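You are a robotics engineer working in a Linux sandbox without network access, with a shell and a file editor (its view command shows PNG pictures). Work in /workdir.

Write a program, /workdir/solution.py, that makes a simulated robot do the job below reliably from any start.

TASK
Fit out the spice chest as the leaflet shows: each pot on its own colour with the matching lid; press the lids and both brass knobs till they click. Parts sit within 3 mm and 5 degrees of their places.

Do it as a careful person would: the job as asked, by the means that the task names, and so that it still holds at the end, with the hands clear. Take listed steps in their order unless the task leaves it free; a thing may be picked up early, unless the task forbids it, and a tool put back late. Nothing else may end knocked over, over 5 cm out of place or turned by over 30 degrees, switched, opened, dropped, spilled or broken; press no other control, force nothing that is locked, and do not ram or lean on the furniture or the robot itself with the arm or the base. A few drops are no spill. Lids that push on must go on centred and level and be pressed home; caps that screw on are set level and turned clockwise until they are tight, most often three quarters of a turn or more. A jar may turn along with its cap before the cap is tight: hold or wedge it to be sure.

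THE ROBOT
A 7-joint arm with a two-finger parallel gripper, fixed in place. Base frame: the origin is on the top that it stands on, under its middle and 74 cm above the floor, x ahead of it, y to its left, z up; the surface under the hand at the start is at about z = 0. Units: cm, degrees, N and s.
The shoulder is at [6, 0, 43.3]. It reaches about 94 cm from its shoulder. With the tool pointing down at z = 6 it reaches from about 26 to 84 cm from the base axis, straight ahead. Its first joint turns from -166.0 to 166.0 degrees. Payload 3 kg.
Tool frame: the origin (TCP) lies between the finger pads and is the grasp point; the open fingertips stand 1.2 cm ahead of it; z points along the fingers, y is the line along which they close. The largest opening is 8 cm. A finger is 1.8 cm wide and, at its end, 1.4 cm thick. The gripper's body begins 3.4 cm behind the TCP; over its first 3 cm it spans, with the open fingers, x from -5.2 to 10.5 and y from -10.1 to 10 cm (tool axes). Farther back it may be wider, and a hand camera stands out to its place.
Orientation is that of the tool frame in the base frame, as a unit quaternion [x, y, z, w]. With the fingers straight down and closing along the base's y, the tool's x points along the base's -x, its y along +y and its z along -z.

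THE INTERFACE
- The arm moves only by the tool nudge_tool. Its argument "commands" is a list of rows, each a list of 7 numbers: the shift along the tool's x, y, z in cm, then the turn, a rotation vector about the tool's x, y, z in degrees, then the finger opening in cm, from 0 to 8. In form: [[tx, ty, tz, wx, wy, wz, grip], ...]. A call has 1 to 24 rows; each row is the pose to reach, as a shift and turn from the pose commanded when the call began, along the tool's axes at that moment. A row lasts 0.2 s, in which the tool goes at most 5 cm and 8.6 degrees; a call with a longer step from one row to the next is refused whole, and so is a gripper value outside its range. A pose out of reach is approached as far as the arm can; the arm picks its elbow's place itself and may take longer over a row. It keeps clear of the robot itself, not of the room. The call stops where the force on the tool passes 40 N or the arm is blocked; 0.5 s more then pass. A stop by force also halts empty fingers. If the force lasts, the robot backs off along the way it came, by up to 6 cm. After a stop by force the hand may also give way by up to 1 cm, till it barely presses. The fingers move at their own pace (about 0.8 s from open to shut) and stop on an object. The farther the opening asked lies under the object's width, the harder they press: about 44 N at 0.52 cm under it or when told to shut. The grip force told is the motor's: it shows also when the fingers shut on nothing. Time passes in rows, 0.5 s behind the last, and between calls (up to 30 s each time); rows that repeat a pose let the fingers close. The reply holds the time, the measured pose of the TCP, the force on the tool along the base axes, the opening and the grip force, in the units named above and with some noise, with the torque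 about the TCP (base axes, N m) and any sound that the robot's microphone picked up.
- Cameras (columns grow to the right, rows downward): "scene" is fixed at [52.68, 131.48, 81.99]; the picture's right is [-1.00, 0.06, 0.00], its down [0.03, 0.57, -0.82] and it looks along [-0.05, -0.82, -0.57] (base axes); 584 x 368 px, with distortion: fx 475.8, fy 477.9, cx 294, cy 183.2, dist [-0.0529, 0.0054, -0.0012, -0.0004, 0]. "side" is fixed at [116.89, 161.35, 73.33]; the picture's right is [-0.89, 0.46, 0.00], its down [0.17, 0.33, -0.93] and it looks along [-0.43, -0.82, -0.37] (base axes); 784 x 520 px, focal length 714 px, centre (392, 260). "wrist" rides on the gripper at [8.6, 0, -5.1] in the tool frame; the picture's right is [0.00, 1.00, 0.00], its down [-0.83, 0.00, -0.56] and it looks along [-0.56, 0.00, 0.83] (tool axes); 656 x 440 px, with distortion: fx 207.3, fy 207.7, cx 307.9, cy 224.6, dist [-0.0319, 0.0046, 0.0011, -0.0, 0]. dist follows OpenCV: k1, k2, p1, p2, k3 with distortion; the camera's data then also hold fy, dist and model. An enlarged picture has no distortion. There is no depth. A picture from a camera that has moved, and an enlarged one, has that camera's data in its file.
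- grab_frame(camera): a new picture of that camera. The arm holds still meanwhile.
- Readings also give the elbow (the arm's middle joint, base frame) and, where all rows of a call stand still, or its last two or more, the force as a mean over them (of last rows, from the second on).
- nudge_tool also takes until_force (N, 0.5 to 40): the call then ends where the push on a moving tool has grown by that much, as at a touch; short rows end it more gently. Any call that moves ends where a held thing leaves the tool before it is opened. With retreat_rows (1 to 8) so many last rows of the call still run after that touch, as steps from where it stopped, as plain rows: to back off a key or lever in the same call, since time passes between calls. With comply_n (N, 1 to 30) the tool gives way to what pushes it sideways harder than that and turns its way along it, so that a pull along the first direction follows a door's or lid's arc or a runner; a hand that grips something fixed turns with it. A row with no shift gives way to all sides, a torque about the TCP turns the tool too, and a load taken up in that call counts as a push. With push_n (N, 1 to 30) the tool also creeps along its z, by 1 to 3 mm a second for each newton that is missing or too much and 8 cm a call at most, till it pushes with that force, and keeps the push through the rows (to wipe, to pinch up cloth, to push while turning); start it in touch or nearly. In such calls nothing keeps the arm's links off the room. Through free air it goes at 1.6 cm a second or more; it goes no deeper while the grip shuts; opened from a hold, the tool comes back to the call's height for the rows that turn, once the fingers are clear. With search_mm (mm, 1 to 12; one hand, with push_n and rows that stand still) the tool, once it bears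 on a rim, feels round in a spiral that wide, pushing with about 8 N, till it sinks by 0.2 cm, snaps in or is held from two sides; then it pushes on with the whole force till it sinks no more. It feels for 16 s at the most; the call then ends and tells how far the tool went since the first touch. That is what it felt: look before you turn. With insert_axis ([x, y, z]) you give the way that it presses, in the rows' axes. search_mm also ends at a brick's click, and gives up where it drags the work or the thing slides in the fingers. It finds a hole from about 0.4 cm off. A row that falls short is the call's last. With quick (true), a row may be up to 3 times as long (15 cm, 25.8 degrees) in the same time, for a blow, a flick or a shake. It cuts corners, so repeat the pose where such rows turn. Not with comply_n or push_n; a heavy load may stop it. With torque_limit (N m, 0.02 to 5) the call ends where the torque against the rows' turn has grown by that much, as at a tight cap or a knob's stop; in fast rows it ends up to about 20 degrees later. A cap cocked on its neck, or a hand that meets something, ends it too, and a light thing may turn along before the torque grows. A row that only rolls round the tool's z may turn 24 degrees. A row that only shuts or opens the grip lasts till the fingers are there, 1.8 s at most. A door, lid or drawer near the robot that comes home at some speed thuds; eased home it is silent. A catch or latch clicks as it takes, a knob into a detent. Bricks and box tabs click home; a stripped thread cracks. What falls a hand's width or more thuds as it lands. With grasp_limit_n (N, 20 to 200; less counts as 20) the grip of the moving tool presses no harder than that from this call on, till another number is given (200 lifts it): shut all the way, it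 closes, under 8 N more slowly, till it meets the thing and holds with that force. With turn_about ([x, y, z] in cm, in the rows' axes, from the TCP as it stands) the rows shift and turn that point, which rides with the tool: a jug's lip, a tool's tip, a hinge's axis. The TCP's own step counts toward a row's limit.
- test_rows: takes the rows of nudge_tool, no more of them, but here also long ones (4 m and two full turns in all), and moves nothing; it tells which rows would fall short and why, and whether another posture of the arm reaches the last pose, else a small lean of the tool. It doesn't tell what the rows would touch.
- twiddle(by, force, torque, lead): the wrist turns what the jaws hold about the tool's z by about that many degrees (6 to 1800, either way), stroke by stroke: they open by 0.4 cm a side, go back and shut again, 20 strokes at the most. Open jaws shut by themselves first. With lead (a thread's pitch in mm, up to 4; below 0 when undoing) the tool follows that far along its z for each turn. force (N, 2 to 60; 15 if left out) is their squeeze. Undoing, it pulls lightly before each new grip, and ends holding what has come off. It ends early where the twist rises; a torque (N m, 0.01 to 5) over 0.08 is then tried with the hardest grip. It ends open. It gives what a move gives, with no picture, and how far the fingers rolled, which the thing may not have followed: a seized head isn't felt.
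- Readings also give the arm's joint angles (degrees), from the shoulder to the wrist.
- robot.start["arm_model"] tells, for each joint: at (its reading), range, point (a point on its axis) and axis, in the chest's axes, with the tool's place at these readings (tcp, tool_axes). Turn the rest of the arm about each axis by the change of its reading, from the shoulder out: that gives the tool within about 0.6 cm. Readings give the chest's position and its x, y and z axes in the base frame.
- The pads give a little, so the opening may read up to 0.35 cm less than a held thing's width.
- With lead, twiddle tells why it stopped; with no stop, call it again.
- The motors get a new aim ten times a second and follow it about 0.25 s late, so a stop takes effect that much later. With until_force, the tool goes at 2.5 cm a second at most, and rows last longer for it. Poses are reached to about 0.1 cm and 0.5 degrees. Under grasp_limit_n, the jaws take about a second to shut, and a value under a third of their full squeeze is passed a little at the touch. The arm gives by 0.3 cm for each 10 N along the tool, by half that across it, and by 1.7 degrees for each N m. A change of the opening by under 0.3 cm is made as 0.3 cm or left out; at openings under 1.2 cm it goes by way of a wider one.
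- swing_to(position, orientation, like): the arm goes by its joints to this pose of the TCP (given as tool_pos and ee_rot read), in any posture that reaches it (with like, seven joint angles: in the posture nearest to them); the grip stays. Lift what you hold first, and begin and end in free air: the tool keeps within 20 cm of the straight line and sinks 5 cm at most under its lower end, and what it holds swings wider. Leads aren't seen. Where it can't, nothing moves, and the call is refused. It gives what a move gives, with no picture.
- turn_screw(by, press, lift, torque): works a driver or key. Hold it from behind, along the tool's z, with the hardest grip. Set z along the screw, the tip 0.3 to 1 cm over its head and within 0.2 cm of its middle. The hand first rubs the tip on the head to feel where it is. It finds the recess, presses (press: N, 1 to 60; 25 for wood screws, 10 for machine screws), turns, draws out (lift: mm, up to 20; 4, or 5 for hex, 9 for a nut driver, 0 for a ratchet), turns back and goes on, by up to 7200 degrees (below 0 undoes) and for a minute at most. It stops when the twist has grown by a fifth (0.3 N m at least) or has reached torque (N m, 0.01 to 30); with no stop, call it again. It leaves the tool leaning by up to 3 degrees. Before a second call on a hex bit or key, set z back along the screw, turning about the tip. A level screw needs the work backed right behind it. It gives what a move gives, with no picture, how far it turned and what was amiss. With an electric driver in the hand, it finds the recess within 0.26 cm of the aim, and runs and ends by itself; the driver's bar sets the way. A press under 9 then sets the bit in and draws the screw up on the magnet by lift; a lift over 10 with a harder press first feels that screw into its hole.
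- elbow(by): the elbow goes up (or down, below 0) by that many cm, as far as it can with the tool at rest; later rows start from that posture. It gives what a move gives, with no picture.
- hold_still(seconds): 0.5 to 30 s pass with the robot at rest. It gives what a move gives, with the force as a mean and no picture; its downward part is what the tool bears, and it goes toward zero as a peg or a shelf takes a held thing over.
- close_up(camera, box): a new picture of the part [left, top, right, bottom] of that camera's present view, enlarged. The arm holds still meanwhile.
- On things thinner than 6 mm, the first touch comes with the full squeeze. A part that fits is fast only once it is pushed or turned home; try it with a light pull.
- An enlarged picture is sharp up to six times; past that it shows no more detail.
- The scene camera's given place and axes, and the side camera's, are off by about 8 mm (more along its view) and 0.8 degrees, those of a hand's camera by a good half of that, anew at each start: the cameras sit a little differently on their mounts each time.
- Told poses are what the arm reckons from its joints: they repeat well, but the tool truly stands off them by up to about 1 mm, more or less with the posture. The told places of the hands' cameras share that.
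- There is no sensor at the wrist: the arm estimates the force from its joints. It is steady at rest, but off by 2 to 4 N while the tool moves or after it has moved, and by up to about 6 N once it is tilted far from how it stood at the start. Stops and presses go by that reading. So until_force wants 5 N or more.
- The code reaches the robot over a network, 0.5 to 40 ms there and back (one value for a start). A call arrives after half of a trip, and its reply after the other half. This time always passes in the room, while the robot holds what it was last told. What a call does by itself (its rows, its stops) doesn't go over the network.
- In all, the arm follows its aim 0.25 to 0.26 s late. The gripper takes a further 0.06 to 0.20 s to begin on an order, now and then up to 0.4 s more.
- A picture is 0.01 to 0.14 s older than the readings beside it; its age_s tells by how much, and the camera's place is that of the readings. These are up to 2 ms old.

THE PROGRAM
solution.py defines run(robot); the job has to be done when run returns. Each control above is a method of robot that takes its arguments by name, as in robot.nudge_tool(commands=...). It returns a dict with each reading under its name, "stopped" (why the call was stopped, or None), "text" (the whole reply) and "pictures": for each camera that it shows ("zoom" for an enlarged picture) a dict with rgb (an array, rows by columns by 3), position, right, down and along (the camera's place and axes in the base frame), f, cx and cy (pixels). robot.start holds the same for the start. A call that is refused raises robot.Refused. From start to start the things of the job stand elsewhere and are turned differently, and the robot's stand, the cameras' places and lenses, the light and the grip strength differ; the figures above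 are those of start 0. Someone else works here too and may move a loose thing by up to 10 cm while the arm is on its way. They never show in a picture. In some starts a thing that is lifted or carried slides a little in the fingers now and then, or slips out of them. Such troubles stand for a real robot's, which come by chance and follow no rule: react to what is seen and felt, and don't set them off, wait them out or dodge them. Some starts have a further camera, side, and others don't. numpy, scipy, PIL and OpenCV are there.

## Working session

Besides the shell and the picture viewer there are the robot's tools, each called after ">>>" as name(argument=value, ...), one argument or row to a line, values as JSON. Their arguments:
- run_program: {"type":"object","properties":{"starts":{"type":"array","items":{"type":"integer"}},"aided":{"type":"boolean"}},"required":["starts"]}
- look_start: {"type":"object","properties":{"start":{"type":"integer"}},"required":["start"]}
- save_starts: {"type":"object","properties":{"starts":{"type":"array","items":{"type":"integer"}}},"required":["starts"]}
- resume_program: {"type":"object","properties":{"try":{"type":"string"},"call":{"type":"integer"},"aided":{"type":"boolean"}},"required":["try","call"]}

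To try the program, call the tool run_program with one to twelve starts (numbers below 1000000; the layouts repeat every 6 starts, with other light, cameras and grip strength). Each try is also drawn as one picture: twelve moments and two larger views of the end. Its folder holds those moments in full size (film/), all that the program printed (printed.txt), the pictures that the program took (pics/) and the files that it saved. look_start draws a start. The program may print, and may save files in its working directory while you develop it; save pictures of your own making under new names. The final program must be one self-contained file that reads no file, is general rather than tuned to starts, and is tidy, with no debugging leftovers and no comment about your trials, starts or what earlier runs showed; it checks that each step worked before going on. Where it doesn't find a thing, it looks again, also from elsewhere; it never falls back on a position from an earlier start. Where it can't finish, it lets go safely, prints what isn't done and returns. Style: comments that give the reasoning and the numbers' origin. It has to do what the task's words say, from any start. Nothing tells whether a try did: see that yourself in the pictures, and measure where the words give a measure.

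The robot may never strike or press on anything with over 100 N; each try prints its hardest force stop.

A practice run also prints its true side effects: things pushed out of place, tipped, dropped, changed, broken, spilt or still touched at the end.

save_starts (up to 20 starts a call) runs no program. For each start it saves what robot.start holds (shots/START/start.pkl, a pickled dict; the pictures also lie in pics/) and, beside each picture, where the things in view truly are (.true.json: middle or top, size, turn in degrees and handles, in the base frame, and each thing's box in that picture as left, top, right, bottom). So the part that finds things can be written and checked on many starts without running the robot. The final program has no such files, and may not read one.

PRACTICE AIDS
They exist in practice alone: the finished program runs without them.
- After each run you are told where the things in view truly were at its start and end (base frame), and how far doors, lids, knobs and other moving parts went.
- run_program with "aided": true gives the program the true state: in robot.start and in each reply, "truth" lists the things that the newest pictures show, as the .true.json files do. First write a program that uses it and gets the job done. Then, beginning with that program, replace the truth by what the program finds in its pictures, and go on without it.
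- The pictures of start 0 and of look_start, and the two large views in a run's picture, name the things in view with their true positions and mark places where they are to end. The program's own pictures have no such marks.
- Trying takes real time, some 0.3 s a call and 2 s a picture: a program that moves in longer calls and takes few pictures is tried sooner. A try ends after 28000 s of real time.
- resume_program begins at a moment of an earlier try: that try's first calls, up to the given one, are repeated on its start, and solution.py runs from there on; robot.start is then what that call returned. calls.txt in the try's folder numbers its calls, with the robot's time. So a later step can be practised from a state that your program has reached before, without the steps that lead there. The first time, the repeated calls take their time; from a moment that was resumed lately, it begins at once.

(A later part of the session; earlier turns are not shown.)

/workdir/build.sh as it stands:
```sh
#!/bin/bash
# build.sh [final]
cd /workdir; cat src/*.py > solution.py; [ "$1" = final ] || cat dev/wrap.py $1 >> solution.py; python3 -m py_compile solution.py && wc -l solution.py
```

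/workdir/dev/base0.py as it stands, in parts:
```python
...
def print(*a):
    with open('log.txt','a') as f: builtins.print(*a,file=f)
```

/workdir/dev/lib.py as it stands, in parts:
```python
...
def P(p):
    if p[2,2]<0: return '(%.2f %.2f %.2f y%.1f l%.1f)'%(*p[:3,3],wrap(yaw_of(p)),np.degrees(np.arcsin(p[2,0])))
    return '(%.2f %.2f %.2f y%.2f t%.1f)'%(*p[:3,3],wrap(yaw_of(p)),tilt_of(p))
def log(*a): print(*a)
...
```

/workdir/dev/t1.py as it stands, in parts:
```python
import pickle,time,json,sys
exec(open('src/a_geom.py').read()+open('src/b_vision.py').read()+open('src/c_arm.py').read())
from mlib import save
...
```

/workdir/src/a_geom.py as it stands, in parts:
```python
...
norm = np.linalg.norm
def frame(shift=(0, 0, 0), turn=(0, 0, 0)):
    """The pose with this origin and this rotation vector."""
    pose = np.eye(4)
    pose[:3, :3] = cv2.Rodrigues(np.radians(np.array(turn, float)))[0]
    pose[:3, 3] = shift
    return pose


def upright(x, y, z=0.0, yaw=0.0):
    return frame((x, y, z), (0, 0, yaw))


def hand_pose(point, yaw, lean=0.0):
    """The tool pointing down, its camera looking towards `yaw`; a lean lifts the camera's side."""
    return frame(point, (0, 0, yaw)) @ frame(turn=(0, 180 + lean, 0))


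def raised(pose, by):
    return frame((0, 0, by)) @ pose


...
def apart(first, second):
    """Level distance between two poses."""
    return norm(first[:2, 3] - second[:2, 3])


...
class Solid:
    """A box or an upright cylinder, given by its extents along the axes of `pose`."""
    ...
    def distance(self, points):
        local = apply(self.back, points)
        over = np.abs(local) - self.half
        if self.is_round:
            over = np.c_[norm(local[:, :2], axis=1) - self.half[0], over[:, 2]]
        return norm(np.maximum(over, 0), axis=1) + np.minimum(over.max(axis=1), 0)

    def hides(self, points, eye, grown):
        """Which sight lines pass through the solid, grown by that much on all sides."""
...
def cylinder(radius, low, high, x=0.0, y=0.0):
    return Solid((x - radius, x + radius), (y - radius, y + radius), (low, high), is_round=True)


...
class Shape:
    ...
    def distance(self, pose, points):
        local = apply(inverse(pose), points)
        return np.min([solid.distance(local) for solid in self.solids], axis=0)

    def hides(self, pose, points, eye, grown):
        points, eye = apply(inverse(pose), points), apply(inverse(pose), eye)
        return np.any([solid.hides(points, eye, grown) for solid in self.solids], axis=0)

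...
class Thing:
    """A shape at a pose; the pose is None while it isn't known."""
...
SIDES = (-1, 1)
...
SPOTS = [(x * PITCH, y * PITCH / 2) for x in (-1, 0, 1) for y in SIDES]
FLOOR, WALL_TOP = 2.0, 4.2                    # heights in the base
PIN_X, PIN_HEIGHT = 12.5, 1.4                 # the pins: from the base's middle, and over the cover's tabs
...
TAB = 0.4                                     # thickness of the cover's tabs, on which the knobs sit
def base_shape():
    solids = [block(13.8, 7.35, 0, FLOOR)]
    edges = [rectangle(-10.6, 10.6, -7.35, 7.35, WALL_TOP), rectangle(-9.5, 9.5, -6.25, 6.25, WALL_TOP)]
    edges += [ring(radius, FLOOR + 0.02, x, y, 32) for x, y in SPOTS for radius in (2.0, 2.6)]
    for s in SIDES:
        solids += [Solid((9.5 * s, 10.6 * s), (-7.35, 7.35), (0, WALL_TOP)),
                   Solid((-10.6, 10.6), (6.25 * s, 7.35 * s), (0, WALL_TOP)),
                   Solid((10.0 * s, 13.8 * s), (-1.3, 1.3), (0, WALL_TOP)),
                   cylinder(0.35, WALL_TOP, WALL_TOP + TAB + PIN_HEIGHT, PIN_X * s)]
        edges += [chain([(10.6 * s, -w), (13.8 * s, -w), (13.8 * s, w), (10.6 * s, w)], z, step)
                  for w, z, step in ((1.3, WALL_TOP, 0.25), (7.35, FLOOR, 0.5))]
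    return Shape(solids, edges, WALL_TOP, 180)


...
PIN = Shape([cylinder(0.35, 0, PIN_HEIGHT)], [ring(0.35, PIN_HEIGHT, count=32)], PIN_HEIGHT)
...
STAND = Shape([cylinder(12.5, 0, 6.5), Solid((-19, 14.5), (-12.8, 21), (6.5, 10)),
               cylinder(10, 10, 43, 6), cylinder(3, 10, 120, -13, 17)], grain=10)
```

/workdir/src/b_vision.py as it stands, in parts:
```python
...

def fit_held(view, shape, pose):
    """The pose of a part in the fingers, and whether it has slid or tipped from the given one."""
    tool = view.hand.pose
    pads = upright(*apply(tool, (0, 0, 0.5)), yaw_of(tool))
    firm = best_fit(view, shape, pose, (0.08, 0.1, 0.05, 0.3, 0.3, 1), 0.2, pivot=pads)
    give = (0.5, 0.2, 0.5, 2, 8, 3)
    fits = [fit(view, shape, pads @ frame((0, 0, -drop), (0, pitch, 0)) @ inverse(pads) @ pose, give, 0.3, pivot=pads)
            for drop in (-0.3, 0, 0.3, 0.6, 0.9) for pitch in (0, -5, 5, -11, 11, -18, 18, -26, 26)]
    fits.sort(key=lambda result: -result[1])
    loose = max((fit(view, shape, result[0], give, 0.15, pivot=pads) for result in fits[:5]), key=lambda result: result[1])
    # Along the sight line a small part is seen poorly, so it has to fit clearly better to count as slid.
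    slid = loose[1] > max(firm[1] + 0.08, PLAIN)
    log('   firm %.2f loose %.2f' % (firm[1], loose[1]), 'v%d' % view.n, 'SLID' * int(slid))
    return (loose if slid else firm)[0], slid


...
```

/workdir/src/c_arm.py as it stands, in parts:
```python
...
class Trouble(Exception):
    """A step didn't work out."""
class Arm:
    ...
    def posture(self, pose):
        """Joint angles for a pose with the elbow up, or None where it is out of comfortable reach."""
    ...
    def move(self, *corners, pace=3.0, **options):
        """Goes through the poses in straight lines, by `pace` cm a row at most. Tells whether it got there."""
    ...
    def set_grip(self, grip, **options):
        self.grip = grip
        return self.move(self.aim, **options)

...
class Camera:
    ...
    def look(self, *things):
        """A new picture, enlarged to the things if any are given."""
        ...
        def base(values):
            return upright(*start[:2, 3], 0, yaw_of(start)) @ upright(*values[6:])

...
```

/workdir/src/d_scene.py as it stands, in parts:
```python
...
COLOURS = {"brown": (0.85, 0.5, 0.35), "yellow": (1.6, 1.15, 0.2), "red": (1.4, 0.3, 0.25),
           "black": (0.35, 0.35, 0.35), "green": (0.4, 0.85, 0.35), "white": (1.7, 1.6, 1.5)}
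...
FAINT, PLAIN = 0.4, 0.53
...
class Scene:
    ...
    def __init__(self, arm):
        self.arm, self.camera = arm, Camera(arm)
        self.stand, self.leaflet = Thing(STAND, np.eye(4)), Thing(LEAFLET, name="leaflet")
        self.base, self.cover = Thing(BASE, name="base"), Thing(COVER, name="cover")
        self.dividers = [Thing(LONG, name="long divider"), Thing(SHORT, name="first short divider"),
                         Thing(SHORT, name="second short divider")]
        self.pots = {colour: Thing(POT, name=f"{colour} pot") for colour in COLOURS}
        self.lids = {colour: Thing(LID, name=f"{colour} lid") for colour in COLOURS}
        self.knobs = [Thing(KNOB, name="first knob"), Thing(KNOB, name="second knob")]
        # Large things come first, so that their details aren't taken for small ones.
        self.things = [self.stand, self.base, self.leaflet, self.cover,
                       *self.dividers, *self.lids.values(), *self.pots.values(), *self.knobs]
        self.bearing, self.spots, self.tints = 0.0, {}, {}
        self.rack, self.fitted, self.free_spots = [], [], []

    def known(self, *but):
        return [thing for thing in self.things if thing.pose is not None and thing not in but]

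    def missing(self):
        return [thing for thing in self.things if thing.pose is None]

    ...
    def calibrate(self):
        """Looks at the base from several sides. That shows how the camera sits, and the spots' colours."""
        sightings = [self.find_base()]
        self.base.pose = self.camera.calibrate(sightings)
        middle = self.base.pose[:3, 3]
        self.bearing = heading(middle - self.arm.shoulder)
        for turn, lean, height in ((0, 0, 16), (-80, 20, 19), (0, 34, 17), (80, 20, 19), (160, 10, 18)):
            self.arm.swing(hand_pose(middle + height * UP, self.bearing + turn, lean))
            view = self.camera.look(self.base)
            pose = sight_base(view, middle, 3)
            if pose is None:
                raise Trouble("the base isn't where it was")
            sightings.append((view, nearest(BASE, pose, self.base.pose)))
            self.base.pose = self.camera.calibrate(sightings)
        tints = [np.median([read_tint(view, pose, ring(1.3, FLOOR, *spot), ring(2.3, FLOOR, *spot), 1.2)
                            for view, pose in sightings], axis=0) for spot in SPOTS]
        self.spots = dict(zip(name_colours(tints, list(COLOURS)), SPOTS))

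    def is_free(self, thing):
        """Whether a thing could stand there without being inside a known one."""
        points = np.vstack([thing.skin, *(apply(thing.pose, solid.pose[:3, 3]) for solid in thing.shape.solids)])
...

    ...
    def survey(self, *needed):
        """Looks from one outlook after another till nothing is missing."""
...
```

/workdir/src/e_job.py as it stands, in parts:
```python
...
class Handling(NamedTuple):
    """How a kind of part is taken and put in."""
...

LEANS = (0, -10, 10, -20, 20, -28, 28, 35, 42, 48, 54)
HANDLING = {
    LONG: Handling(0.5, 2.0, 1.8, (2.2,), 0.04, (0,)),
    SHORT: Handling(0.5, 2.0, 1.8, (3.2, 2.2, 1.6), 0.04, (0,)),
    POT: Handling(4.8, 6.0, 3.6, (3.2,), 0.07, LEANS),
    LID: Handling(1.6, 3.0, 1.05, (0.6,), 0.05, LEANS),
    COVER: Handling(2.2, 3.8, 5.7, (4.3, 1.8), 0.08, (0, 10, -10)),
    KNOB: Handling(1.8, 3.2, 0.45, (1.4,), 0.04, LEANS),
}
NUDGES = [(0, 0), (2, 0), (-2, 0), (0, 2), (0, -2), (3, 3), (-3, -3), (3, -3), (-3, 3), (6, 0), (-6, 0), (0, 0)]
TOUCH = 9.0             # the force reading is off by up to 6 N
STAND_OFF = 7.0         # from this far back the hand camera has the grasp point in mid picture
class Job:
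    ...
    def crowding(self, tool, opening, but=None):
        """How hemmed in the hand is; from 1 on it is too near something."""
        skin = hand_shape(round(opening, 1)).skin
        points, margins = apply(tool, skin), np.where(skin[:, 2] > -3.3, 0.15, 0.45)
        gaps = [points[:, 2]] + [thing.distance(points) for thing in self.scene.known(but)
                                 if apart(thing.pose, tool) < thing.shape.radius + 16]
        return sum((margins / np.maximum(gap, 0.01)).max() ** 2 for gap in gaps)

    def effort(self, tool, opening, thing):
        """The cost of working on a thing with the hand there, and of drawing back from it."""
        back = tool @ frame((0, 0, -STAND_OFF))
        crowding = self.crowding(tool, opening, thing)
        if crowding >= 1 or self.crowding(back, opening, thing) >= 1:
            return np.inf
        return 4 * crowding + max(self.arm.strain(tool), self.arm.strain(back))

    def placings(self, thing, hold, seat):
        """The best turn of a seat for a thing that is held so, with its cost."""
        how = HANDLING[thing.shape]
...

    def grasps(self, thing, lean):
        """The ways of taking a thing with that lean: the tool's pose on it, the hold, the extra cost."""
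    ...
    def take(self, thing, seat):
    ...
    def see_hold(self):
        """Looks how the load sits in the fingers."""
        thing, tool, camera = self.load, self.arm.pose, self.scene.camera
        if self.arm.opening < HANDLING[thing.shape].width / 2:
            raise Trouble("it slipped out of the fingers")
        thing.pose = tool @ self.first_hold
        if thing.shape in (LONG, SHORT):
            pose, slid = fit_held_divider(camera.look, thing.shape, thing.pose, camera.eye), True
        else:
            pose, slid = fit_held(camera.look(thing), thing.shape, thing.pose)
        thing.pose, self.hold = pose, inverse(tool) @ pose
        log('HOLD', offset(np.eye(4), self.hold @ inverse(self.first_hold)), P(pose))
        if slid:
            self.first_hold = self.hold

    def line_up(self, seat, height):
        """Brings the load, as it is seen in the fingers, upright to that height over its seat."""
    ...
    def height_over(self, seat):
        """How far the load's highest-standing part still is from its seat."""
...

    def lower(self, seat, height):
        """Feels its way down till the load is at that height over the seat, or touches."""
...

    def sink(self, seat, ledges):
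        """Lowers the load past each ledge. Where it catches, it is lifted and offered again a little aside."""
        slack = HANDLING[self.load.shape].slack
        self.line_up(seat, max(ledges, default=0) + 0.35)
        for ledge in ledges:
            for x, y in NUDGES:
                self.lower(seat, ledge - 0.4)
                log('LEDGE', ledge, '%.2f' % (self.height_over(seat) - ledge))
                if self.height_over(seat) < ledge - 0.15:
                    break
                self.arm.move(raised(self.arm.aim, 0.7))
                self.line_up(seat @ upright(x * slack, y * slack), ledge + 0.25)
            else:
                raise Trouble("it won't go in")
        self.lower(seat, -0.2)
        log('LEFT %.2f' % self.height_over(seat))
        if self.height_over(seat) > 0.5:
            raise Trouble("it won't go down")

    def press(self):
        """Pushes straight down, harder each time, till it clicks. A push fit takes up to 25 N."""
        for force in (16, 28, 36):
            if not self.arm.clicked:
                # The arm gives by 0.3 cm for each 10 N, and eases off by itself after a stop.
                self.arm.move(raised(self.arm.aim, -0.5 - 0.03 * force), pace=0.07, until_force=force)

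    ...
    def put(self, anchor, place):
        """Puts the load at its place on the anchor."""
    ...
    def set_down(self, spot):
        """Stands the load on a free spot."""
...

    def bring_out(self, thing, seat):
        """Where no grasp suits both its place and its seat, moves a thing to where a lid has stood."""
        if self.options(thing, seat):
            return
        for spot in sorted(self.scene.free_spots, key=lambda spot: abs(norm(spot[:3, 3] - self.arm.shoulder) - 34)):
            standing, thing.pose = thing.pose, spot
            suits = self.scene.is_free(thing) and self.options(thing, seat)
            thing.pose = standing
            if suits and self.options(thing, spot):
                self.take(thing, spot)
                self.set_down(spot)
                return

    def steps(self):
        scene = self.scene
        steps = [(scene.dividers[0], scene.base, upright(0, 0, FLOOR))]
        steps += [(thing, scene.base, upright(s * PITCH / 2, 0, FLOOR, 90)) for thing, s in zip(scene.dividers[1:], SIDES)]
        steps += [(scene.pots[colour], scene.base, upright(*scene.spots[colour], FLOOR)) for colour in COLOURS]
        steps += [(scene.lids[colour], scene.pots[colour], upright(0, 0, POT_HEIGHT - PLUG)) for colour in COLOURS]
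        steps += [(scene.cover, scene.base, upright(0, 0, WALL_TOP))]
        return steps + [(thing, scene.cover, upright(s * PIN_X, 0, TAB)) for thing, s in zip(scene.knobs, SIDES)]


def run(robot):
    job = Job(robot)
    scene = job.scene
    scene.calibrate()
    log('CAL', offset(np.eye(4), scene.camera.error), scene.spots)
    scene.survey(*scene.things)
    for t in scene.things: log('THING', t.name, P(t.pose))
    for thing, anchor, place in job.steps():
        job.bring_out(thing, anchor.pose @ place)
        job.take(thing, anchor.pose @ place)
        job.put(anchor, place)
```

```bash
cd /workdir; python3 - <<'E'
def sub(p,*pairs):
    s=open(p).read()
    for a,b in zip(pairs[::2],pairs[1::2]):
        assert s.count(a)==1,(p,a,s.count(a)); s=s.replace(a,b)
    open(p,'w').write(s)
open('dev/ed.py','w').write('''def sub(p,*pairs):
    p='/workdir/'+p
    s=open(p).read()
    for a,b in zip(pairs[::2],pairs[1::2]):
        assert s.count(a)==1,(p,a,s.count(a)); s=s.replace(a,b)
    open(p,'w').write(s)
def between(p,a,b,new):
    p='/workdir/'+p
    s=open(p).read(); i=s.index(a); j=s.index(b,i+1) if b else len(s)
    open(p,'w').write(s[:i]+new+s[j:])
''')
sub('src/a_geom.py',
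"""                   Solid((10.0 * s, 13.8 * s), (-1.3, 1.3), (0, WALL_TOP)),
                   cylinder(0.35, WALL_TOP, WALL_TOP + TAB + PIN_HEIGHT, PIN_X * s)]""",
"""                   Solid((10.0 * s, 13.8 * s), (-1.3, 1.3), (0, WALL_TOP))]""",
"cylinder(10, 10, 43, 6)","cylinder(8.8, 10, 43, 6)")
sub('src/b_vision.py',
"def fit_held(view, shape, pose):","def fit_held(view, shape, pose, others):",
"0.3, 0.3, 1), 0.2, pivot=pads)","0.3, 0.3, 1), 0.2, others, pads)",
"@ pose, give, 0.3, pivot=pads)","@ pose, give, 0.3, others, pads)",
"give, 0.15, pivot=pads)","give, 0.15, others, pads)",
"slid = loose[1] > max(firm[1] + 0.08, PLAIN)","slid = loose[1] > max(firm[1] + 0.08, PLAIN) and loose[2] > 0.3",
"log('   firm %.2f loose %.2f' % (firm[1], loose[1])","log('   firm %.2f %.2f loose %.2f %.2f' % (firm[1:] + loose[1:])")
sub('src/d_scene.py',
"""        # Large things come""","""        self.pins = [Thing(PIN, name="pin"), Thing(PIN, name="pin")]
        # Large things come""",
"[self.stand, self.base, self.leaflet, self.cover,\n","[self.stand, self.base, *self.pins, self.leaflet, self.cover,\n",
"self.free_spots = [], [], []","self.free_spots = [], [*self.pins], []",
"""list(COLOURS)), SPOTS))
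""","""list(COLOURS)), SPOTS))
        for pin, side in zip(self.pins, SIDES):
            pin.pose = self.base.pose @ upright(side * PIN_X, 0, WALL_TOP + TAB)
""")
sub('src/e_job.py',
"LEANS = (0, -10, 10,","LEANS = (0, -5, -10, 10,",
"KNOB: Handling(1.8, 3.2, 0.45, (1.4,), 0.04, LEANS)","KNOB: Handling(1.8, 3.2, 0.7, (PIN_HEIGHT,), 0.05, LEANS)",
'''"""How hemmed in the hand is; from 1 on it is too near something."""''','''"""How hemmed in the hand is; infinite where it is too near something."""''',
"""        return sum((margins / np.maximum(gap, 0.01)).max() ** 2 for gap in gaps)
""","""        nearness = np.array([(margins / np.maximum(gap, 0.01)).max() for gap in gaps])
        return nearness @ nearness if nearness.max() < 1 else np.inf
""",
"""        if crowding >= 1 or self.crowding(back, opening, thing) >= 1:
            return np.inf
        return 4 * crowding + max(""","""        if np.isinf(crowding) or np.isinf(self.crowding(back, opening, thing)):
            return np.inf
        eye = (tool @ self.scene.camera.mount)[:3, 3]
        blind = any(other.shape.hides(other.pose, [tool[:3, 3]], eye, 0) for other in self.scene.known(thing)
                    if apart(other.pose, tool) < other.shape.radius + 9)
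        return 4 * crowding + 10 * blind + max(""",
"thing.shape, thing.pose)\n        thing.pose, self.hold","thing.shape, thing.pose, self.scene.round(thing))\n        thing.pose, self.hold",
"""[(thing, scene.cover, upright(s * PIN_X, 0, TAB)) for thing, s in zip(scene.knobs, SIDES)]""","""[(knob, pin, np.eye(4)) for knob, pin in zip(scene.knobs, scene.pins)]""")
sub('src/d_scene.py',"""    def missing(self):""","""    def round(self, thing):
        \"\"\"The other known things within a hand's breadth of one.\"\"\"
        return [other for other in self.known(thing) if other.distance([thing.pose[:3, 3]])[0] < thing.shape.radius + 6]

    def missing(self):""")
E
cat > dev/k3.py <<'E'
import lib
from lib import *
L={0:[(19.5,7.5),(31,-15)],1:[(-2.9,-21.8),(-6.2,-27.4)],2:[(19.6,-11.4),(25.8,-12.9)],3:[(16.5,6.6),(26,-15.5)],4:[(15.5,6),(16.8,-5)],5:[(6.9,-14.8),(9.3,-36.4)]}
for s in(6,1,14,9,4,5):
    class Rb: start=pickle.load(open(f'/workdir/shots/{s}/start.pkl','rb'))
    job=Job(Rb); S=job.scene; A=job.arm
    t=[t for c in glob.glob(f'/workdir/shots/{s}/pics/*.true.json') for t in json.load(open(c))['things'] if 'base' in t['name']][0]
    S.base.pose=upright(*t['centre'][:2],0,[v for k,v in t.items() if 'yaw' in k or 'turn' in k][0]); S.cover.pose=raised(S.base.pose,4.2)
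    k=S.knobs[0]; print('L',s%6,P(S.base.pose))
    for xy in L[s%6]:
        k.pose=upright(*xy); print('  take',xy,' '.join('%d:%.0f'%(l,c) for l in LEANS if np.isfinite(c:=min(job.effort(k.pose@g,3.2,k) for g,h,e in job.grasps(k,l)))))
    for sd in SIDES:
        seat=S.base.pose@upright(sd*12.5,0,4.6); print('  pin ',P(seat)[:12],' '.join('%d:%.0f'%(l,c) for l in LEANS if np.isfinite(c:=job.placings(k,job.grasps(k,l)[0][1],seat)[0])))
E
cd dev; python3 k3.py
```

```text
L 0 (50.60 21.30 0.00 y-138.00 t0.0)
  take (19.5, 7.5) -28:9 28:12 35:4 42:1 48:1 54:4
  take (31, -15) 0:8 -5:6 -10:3 10:3 -20:0 20:0 -28:0 28:0 35:0 42:0 48:1 54:4
  pin  (59.89 29.66 -5:3 -10:1 10:11 -20:1 20:10 -28:1 28:0 35:0
  pin  (41.31 12.94 -5:5 -10:5
L 1 (40.40 -20.50 0.00 y-179.00 t0.0)
  take (-2.9, -21.8) -10:10 10:12 -20:4 20:4 -28:1 28:1 35:0 42:0 48:1 54:4
  take (-6.2, -27.4) 0:7 -5:4 -10:2 10:2 -20:1 20:0 -28:1 28:0 35:0 42:0 48:1 54:4
  pin  (52.90 -20.2 -5:3 -10:1 10:11 -20:1 20:11 -28:1 28:1 35:1 42:1 48:1 54:1
  pin  (27.90 -20.7 -10:15 -20:22 -28:21
L 2 (49.70 20.60 0.00 y-141.00 t0.0)
  take (19.6, -11.4) -10:20 -20:13 -28:6 28:6 35:2 42:0 48:1 54:4
  take (25.8, -12.9) -10:10 10:10 -20:3 20:3 -28:1 28:0 35:0 42:0 48:1 54:4
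  pin  (59.41 28.47 -5:3 -10:1 10:11 -20:1 20:10 -28:1 28:0 35:0
  pin  (39.99 12.73 -5:6 -10:7 10:18
L 3 (48.10 20.80 0.00 y-139.00 t0.0)
  take (16.5, 6.6) 48:3 54:4
  take (26, -15.5) -5:12 -10:8 10:8 -20:2 20:2 -28:1 28:0 35:0 42:0 48:1 54:4
  pin  (57.53 29.00 -5:3 -10:1 10:11 -20:1 20:10 -28:1 28:0 35:0 42:0
  pin  (38.67 12.60 -5:8 -10:10 10:20
L 4 (48.80 20.30 0.00 y-135.00 t0.0)
  take (15.5, 6) 54:6
  take (16.8, -5) 54:4
  pin  (57.64 29.14 -5:3 -10:1 10:11 -20:1 20:10 -28:1 28:0 35:0 42:0
  pin  (39.96 11.46 -5:7 -10:14
L 5 (50.20 -18.60 0.00 y172.00 t0.0)
  take (6.9, -14.8) 35:15 42:11 48:1 54:4
  take (9.3, -36.4) 0:1 -5:0 -10:0 10:0 -20:0 20:0 -28:0 28:0 35:0 42:0 48:1 54:4
  pin  (62.58 -20.3 -5:3 -10:1 10:11 -20:1 20:10 -28:1 28:0 35:0
  pin  (37.82 -16.8 -5:7 -10:8 10:18
```

```bash
cd /workdir/dev; cat > k4.py <<'E'
from lib import *
class Rb: start=pickle.load(open(f'/workdir/shots/1/start.pkl','rb'))
job=Job(Rb); S=job.scene; A=job.arm
for xy,yaw in(((27.9,-20.7),1),((38.67,12.6),41),((39.96,11.46),45)):
  for lean in(0,-3,-5,-10):
    print(xy,lean,[None if (j:=A.posture(hand_pose((*xy,6.5),yaw,lean)@frame((0,0,-b)))) is None else j.round().astype(int).tolist() for b in(0,4,8.4)])
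E
python3 k4.py; cd ..; ./lg 1 texts.txt | awk '/^#5(61|63|93|98) /{p=1} p&&/joint angles/{print;p=0}'
```

```text
(27.9, -20.7) 0 [[-43, 30, 0, 164, 0, -15, -44], [-43, 19, 0, 168, 0, -8, -44], None]
(27.9, -20.7) -3 [[-50, 31, 5, 165, 1, -18, -48], [-50, 20, 3, 169, -5, -12, -43], [-38, 8, 6, 169, 53, 1, -85]]
(27.9, -20.7) -5 [[-54, 32, 7, 165, 0, -21, -49], [-55, 21, 5, 170, -8, -14, -43], [-37, 9, 7, 166, 72, 2, -103]]
(27.9, -20.7) -10 [[-74, 37, 25, 166, 15, -27, -69], [-45, 22, 10, 152, 127, 3, -164], [-35, 9, 3, 163, 99, 5, -132]]
(38.67, 12.6) 0 [[21, 30, 0, 157, 0, -8, -20], [21, 21, 0, 161, 0, -2, -20], [21, 10, 0, 163, 0, 6, -20]]
(38.67, 12.6) -3 [[18, 31, 3, 158, 2, -12, -23], [17, 22, 3, 162, 1, -7, -22], [22, 11, 2, 165, 15, 1, -32]]
(38.67, 12.6) -5 [[15, 32, 5, 159, 3, -16, -24], [15, 22, 5, 163, -1, -10, -21], [13, 11, 11, 166, 15, -2, -33]]
(38.67, 12.6) -10 [[10, 35, 9, 160, 2, -24, -26], [9, 25, 7, 165, -3, -19, -22], [6, 13, 7, 169, -16, -11, -12]]
(39.96, 11.46) 0 [[19, 31, 0, 156, 0, -7, -26], [19, 21, 0, 159, 0, -1, -26], [19, 11, 0, 162, 0, 7, -26]]
(39.96, 11.46) -3 [[14, 32, 4, 157, 3, -11, -31], [14, 22, 4, 161, 3, -5, -30], [20, 11, 2, 164, 17, 3, -40]]
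(39.96, 11.46) -5 [[11, 32, 7, 158, 5, -14, -33], [10, 23, 7, 162, 1, -9, -30], [19, 12, 7, 163, 36, 1, -56]]
(39.96, 11.46) -10 [[4, 35, 11, 159, 2, -22, -34], [1, 25, 14, 164, 3, -17, -34], [19, 14, 12, 157, 89, 0, -104]]
joint angles: [-27.4, 26.3, -6.1, 150.9, 128.7, 10.4, -162.4]
joint angles: [-28.3, 27.3, -5.6, 150.1, 129.8, 10.5, -164.0]
joint angles: [-24.9, 27.2, -10.0, 151.5, 132.7, 15.2, -167.1]
joint angles: [-24.0, 29.4, -11.0, 150.6, 133.4, 16.8, -167.8]
```

```bash
cd /workdir/dev; python3 - <<'E'
from ed import *
sub('src/e_job.py',"LEANS = (0, -5,","LEANS = (0, -3,","3.2, 0.7, (PIN","3.2, 0.75, (PIN",
"TOUCH = 9.0 ","AWKWARD = 8.0           # a saving in cost that is worth setting a thing down and taking it anew\nTOUCH = 9.0 ")
between('src/e_job.py',"    def sink(self","    def press(self",'''    def sink(self, seat, ledges):
        """Lowers the load past each ledge. Where it catches, it is lifted and offered again a little aside."""
        slack, ahead = HANDLING[self.load.shape].slack, ledges
        for x, y in NUDGES:
            self.line_up(seat @ upright(x * slack, y * slack), max(ahead, default=0) + 0.3)
            for ledge in ahead:
                self.lower(seat, ledge - 0.4)
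                log('LEDGE', ledge, '%.2f' % (self.height_over(seat) - ledge))
                if self.height_over(seat) > ledge - 0.15:
                    break
            else:
                self.lower(seat, -0.2)
                log('LEFT %.2f' % self.height_over(seat))
                if self.height_over(seat) < 0.45:
                    return
            ahead = [ledge for ledge in ledges if ledge < self.height_over(seat) + 0.3] or ledges[-1:]
            self.arm.move(raised(self.arm.aim, max(ahead, default=0) + 0.7 - self.height_over(seat)), pace=0.5)
        raise Trouble("it won't go in")

''')
between('src/e_job.py',"    def bring_out(self","    def steps(self",'''    def least_cost(self, thing, pose, seat):
        """What it would cost to bring a thing from that pose to a seat."""
        standing, thing.pose = thing.pose, pose
        options = self.options(thing, seat) if self.scene.is_free(thing) or pose is standing else []
        thing.pose = standing
        return options[0][0] if options else np.inf

    def bring_out(self, thing, seat):
        """Where no grasp suits both its place and its seat, first moves a thing to where another has stood."""
        direct = self.least_cost(thing, thing.pose, seat)
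        # The arm is most at ease some 42 cm from its shoulder.
        spots = sorted(self.scene.free_spots, key=lambda spot: abs(norm(spot[:3, 3] - self.arm.shoulder) - 42))
        for spot in spots[:5] if direct > AWKWARD else ():
            if max(self.least_cost(thing, thing.pose, spot), self.least_cost(thing, spot, seat)) + AWKWARD < direct:
                log('NOTE bring out', direct, P(spot))
                self.take(thing, spot)
                self.set_down(spot)
                return

    def fit_in(self, thing, anchor, place):
        for _ in range(3):
            try:
                self.scene.survey(thing)
                self.bring_out(thing, anchor.pose @ place)
                self.take(thing, anchor.pose @ place)
                self.put(anchor, place)
                return
            except (Trouble, self.arm.robot.Refused) as trouble:
                log('TROUBLE', thing.name, trouble, P(self.arm.pose), self.arm.opening)
                print('TROUBLE', thing.name, trouble)
                if self.load and self.arm.opening > HANDLING[thing.shape].width / 2:
                    raise
                self.load = thing.pose = None
                self.arm.set_grip(4)
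                log('NOTE view', self.scene.camera.look().n)
                self.arm.move(raised(self.arm.aim, 8))
                self.scene.camera.look()
        raise Trouble("no")

''')
between('src/e_job.py',"        job.bring_out(thing",None,"        job.fit_in(thing, anchor, place)\n")
E
cd ..; ./build.sh
```

```text
1350 solution.py
```

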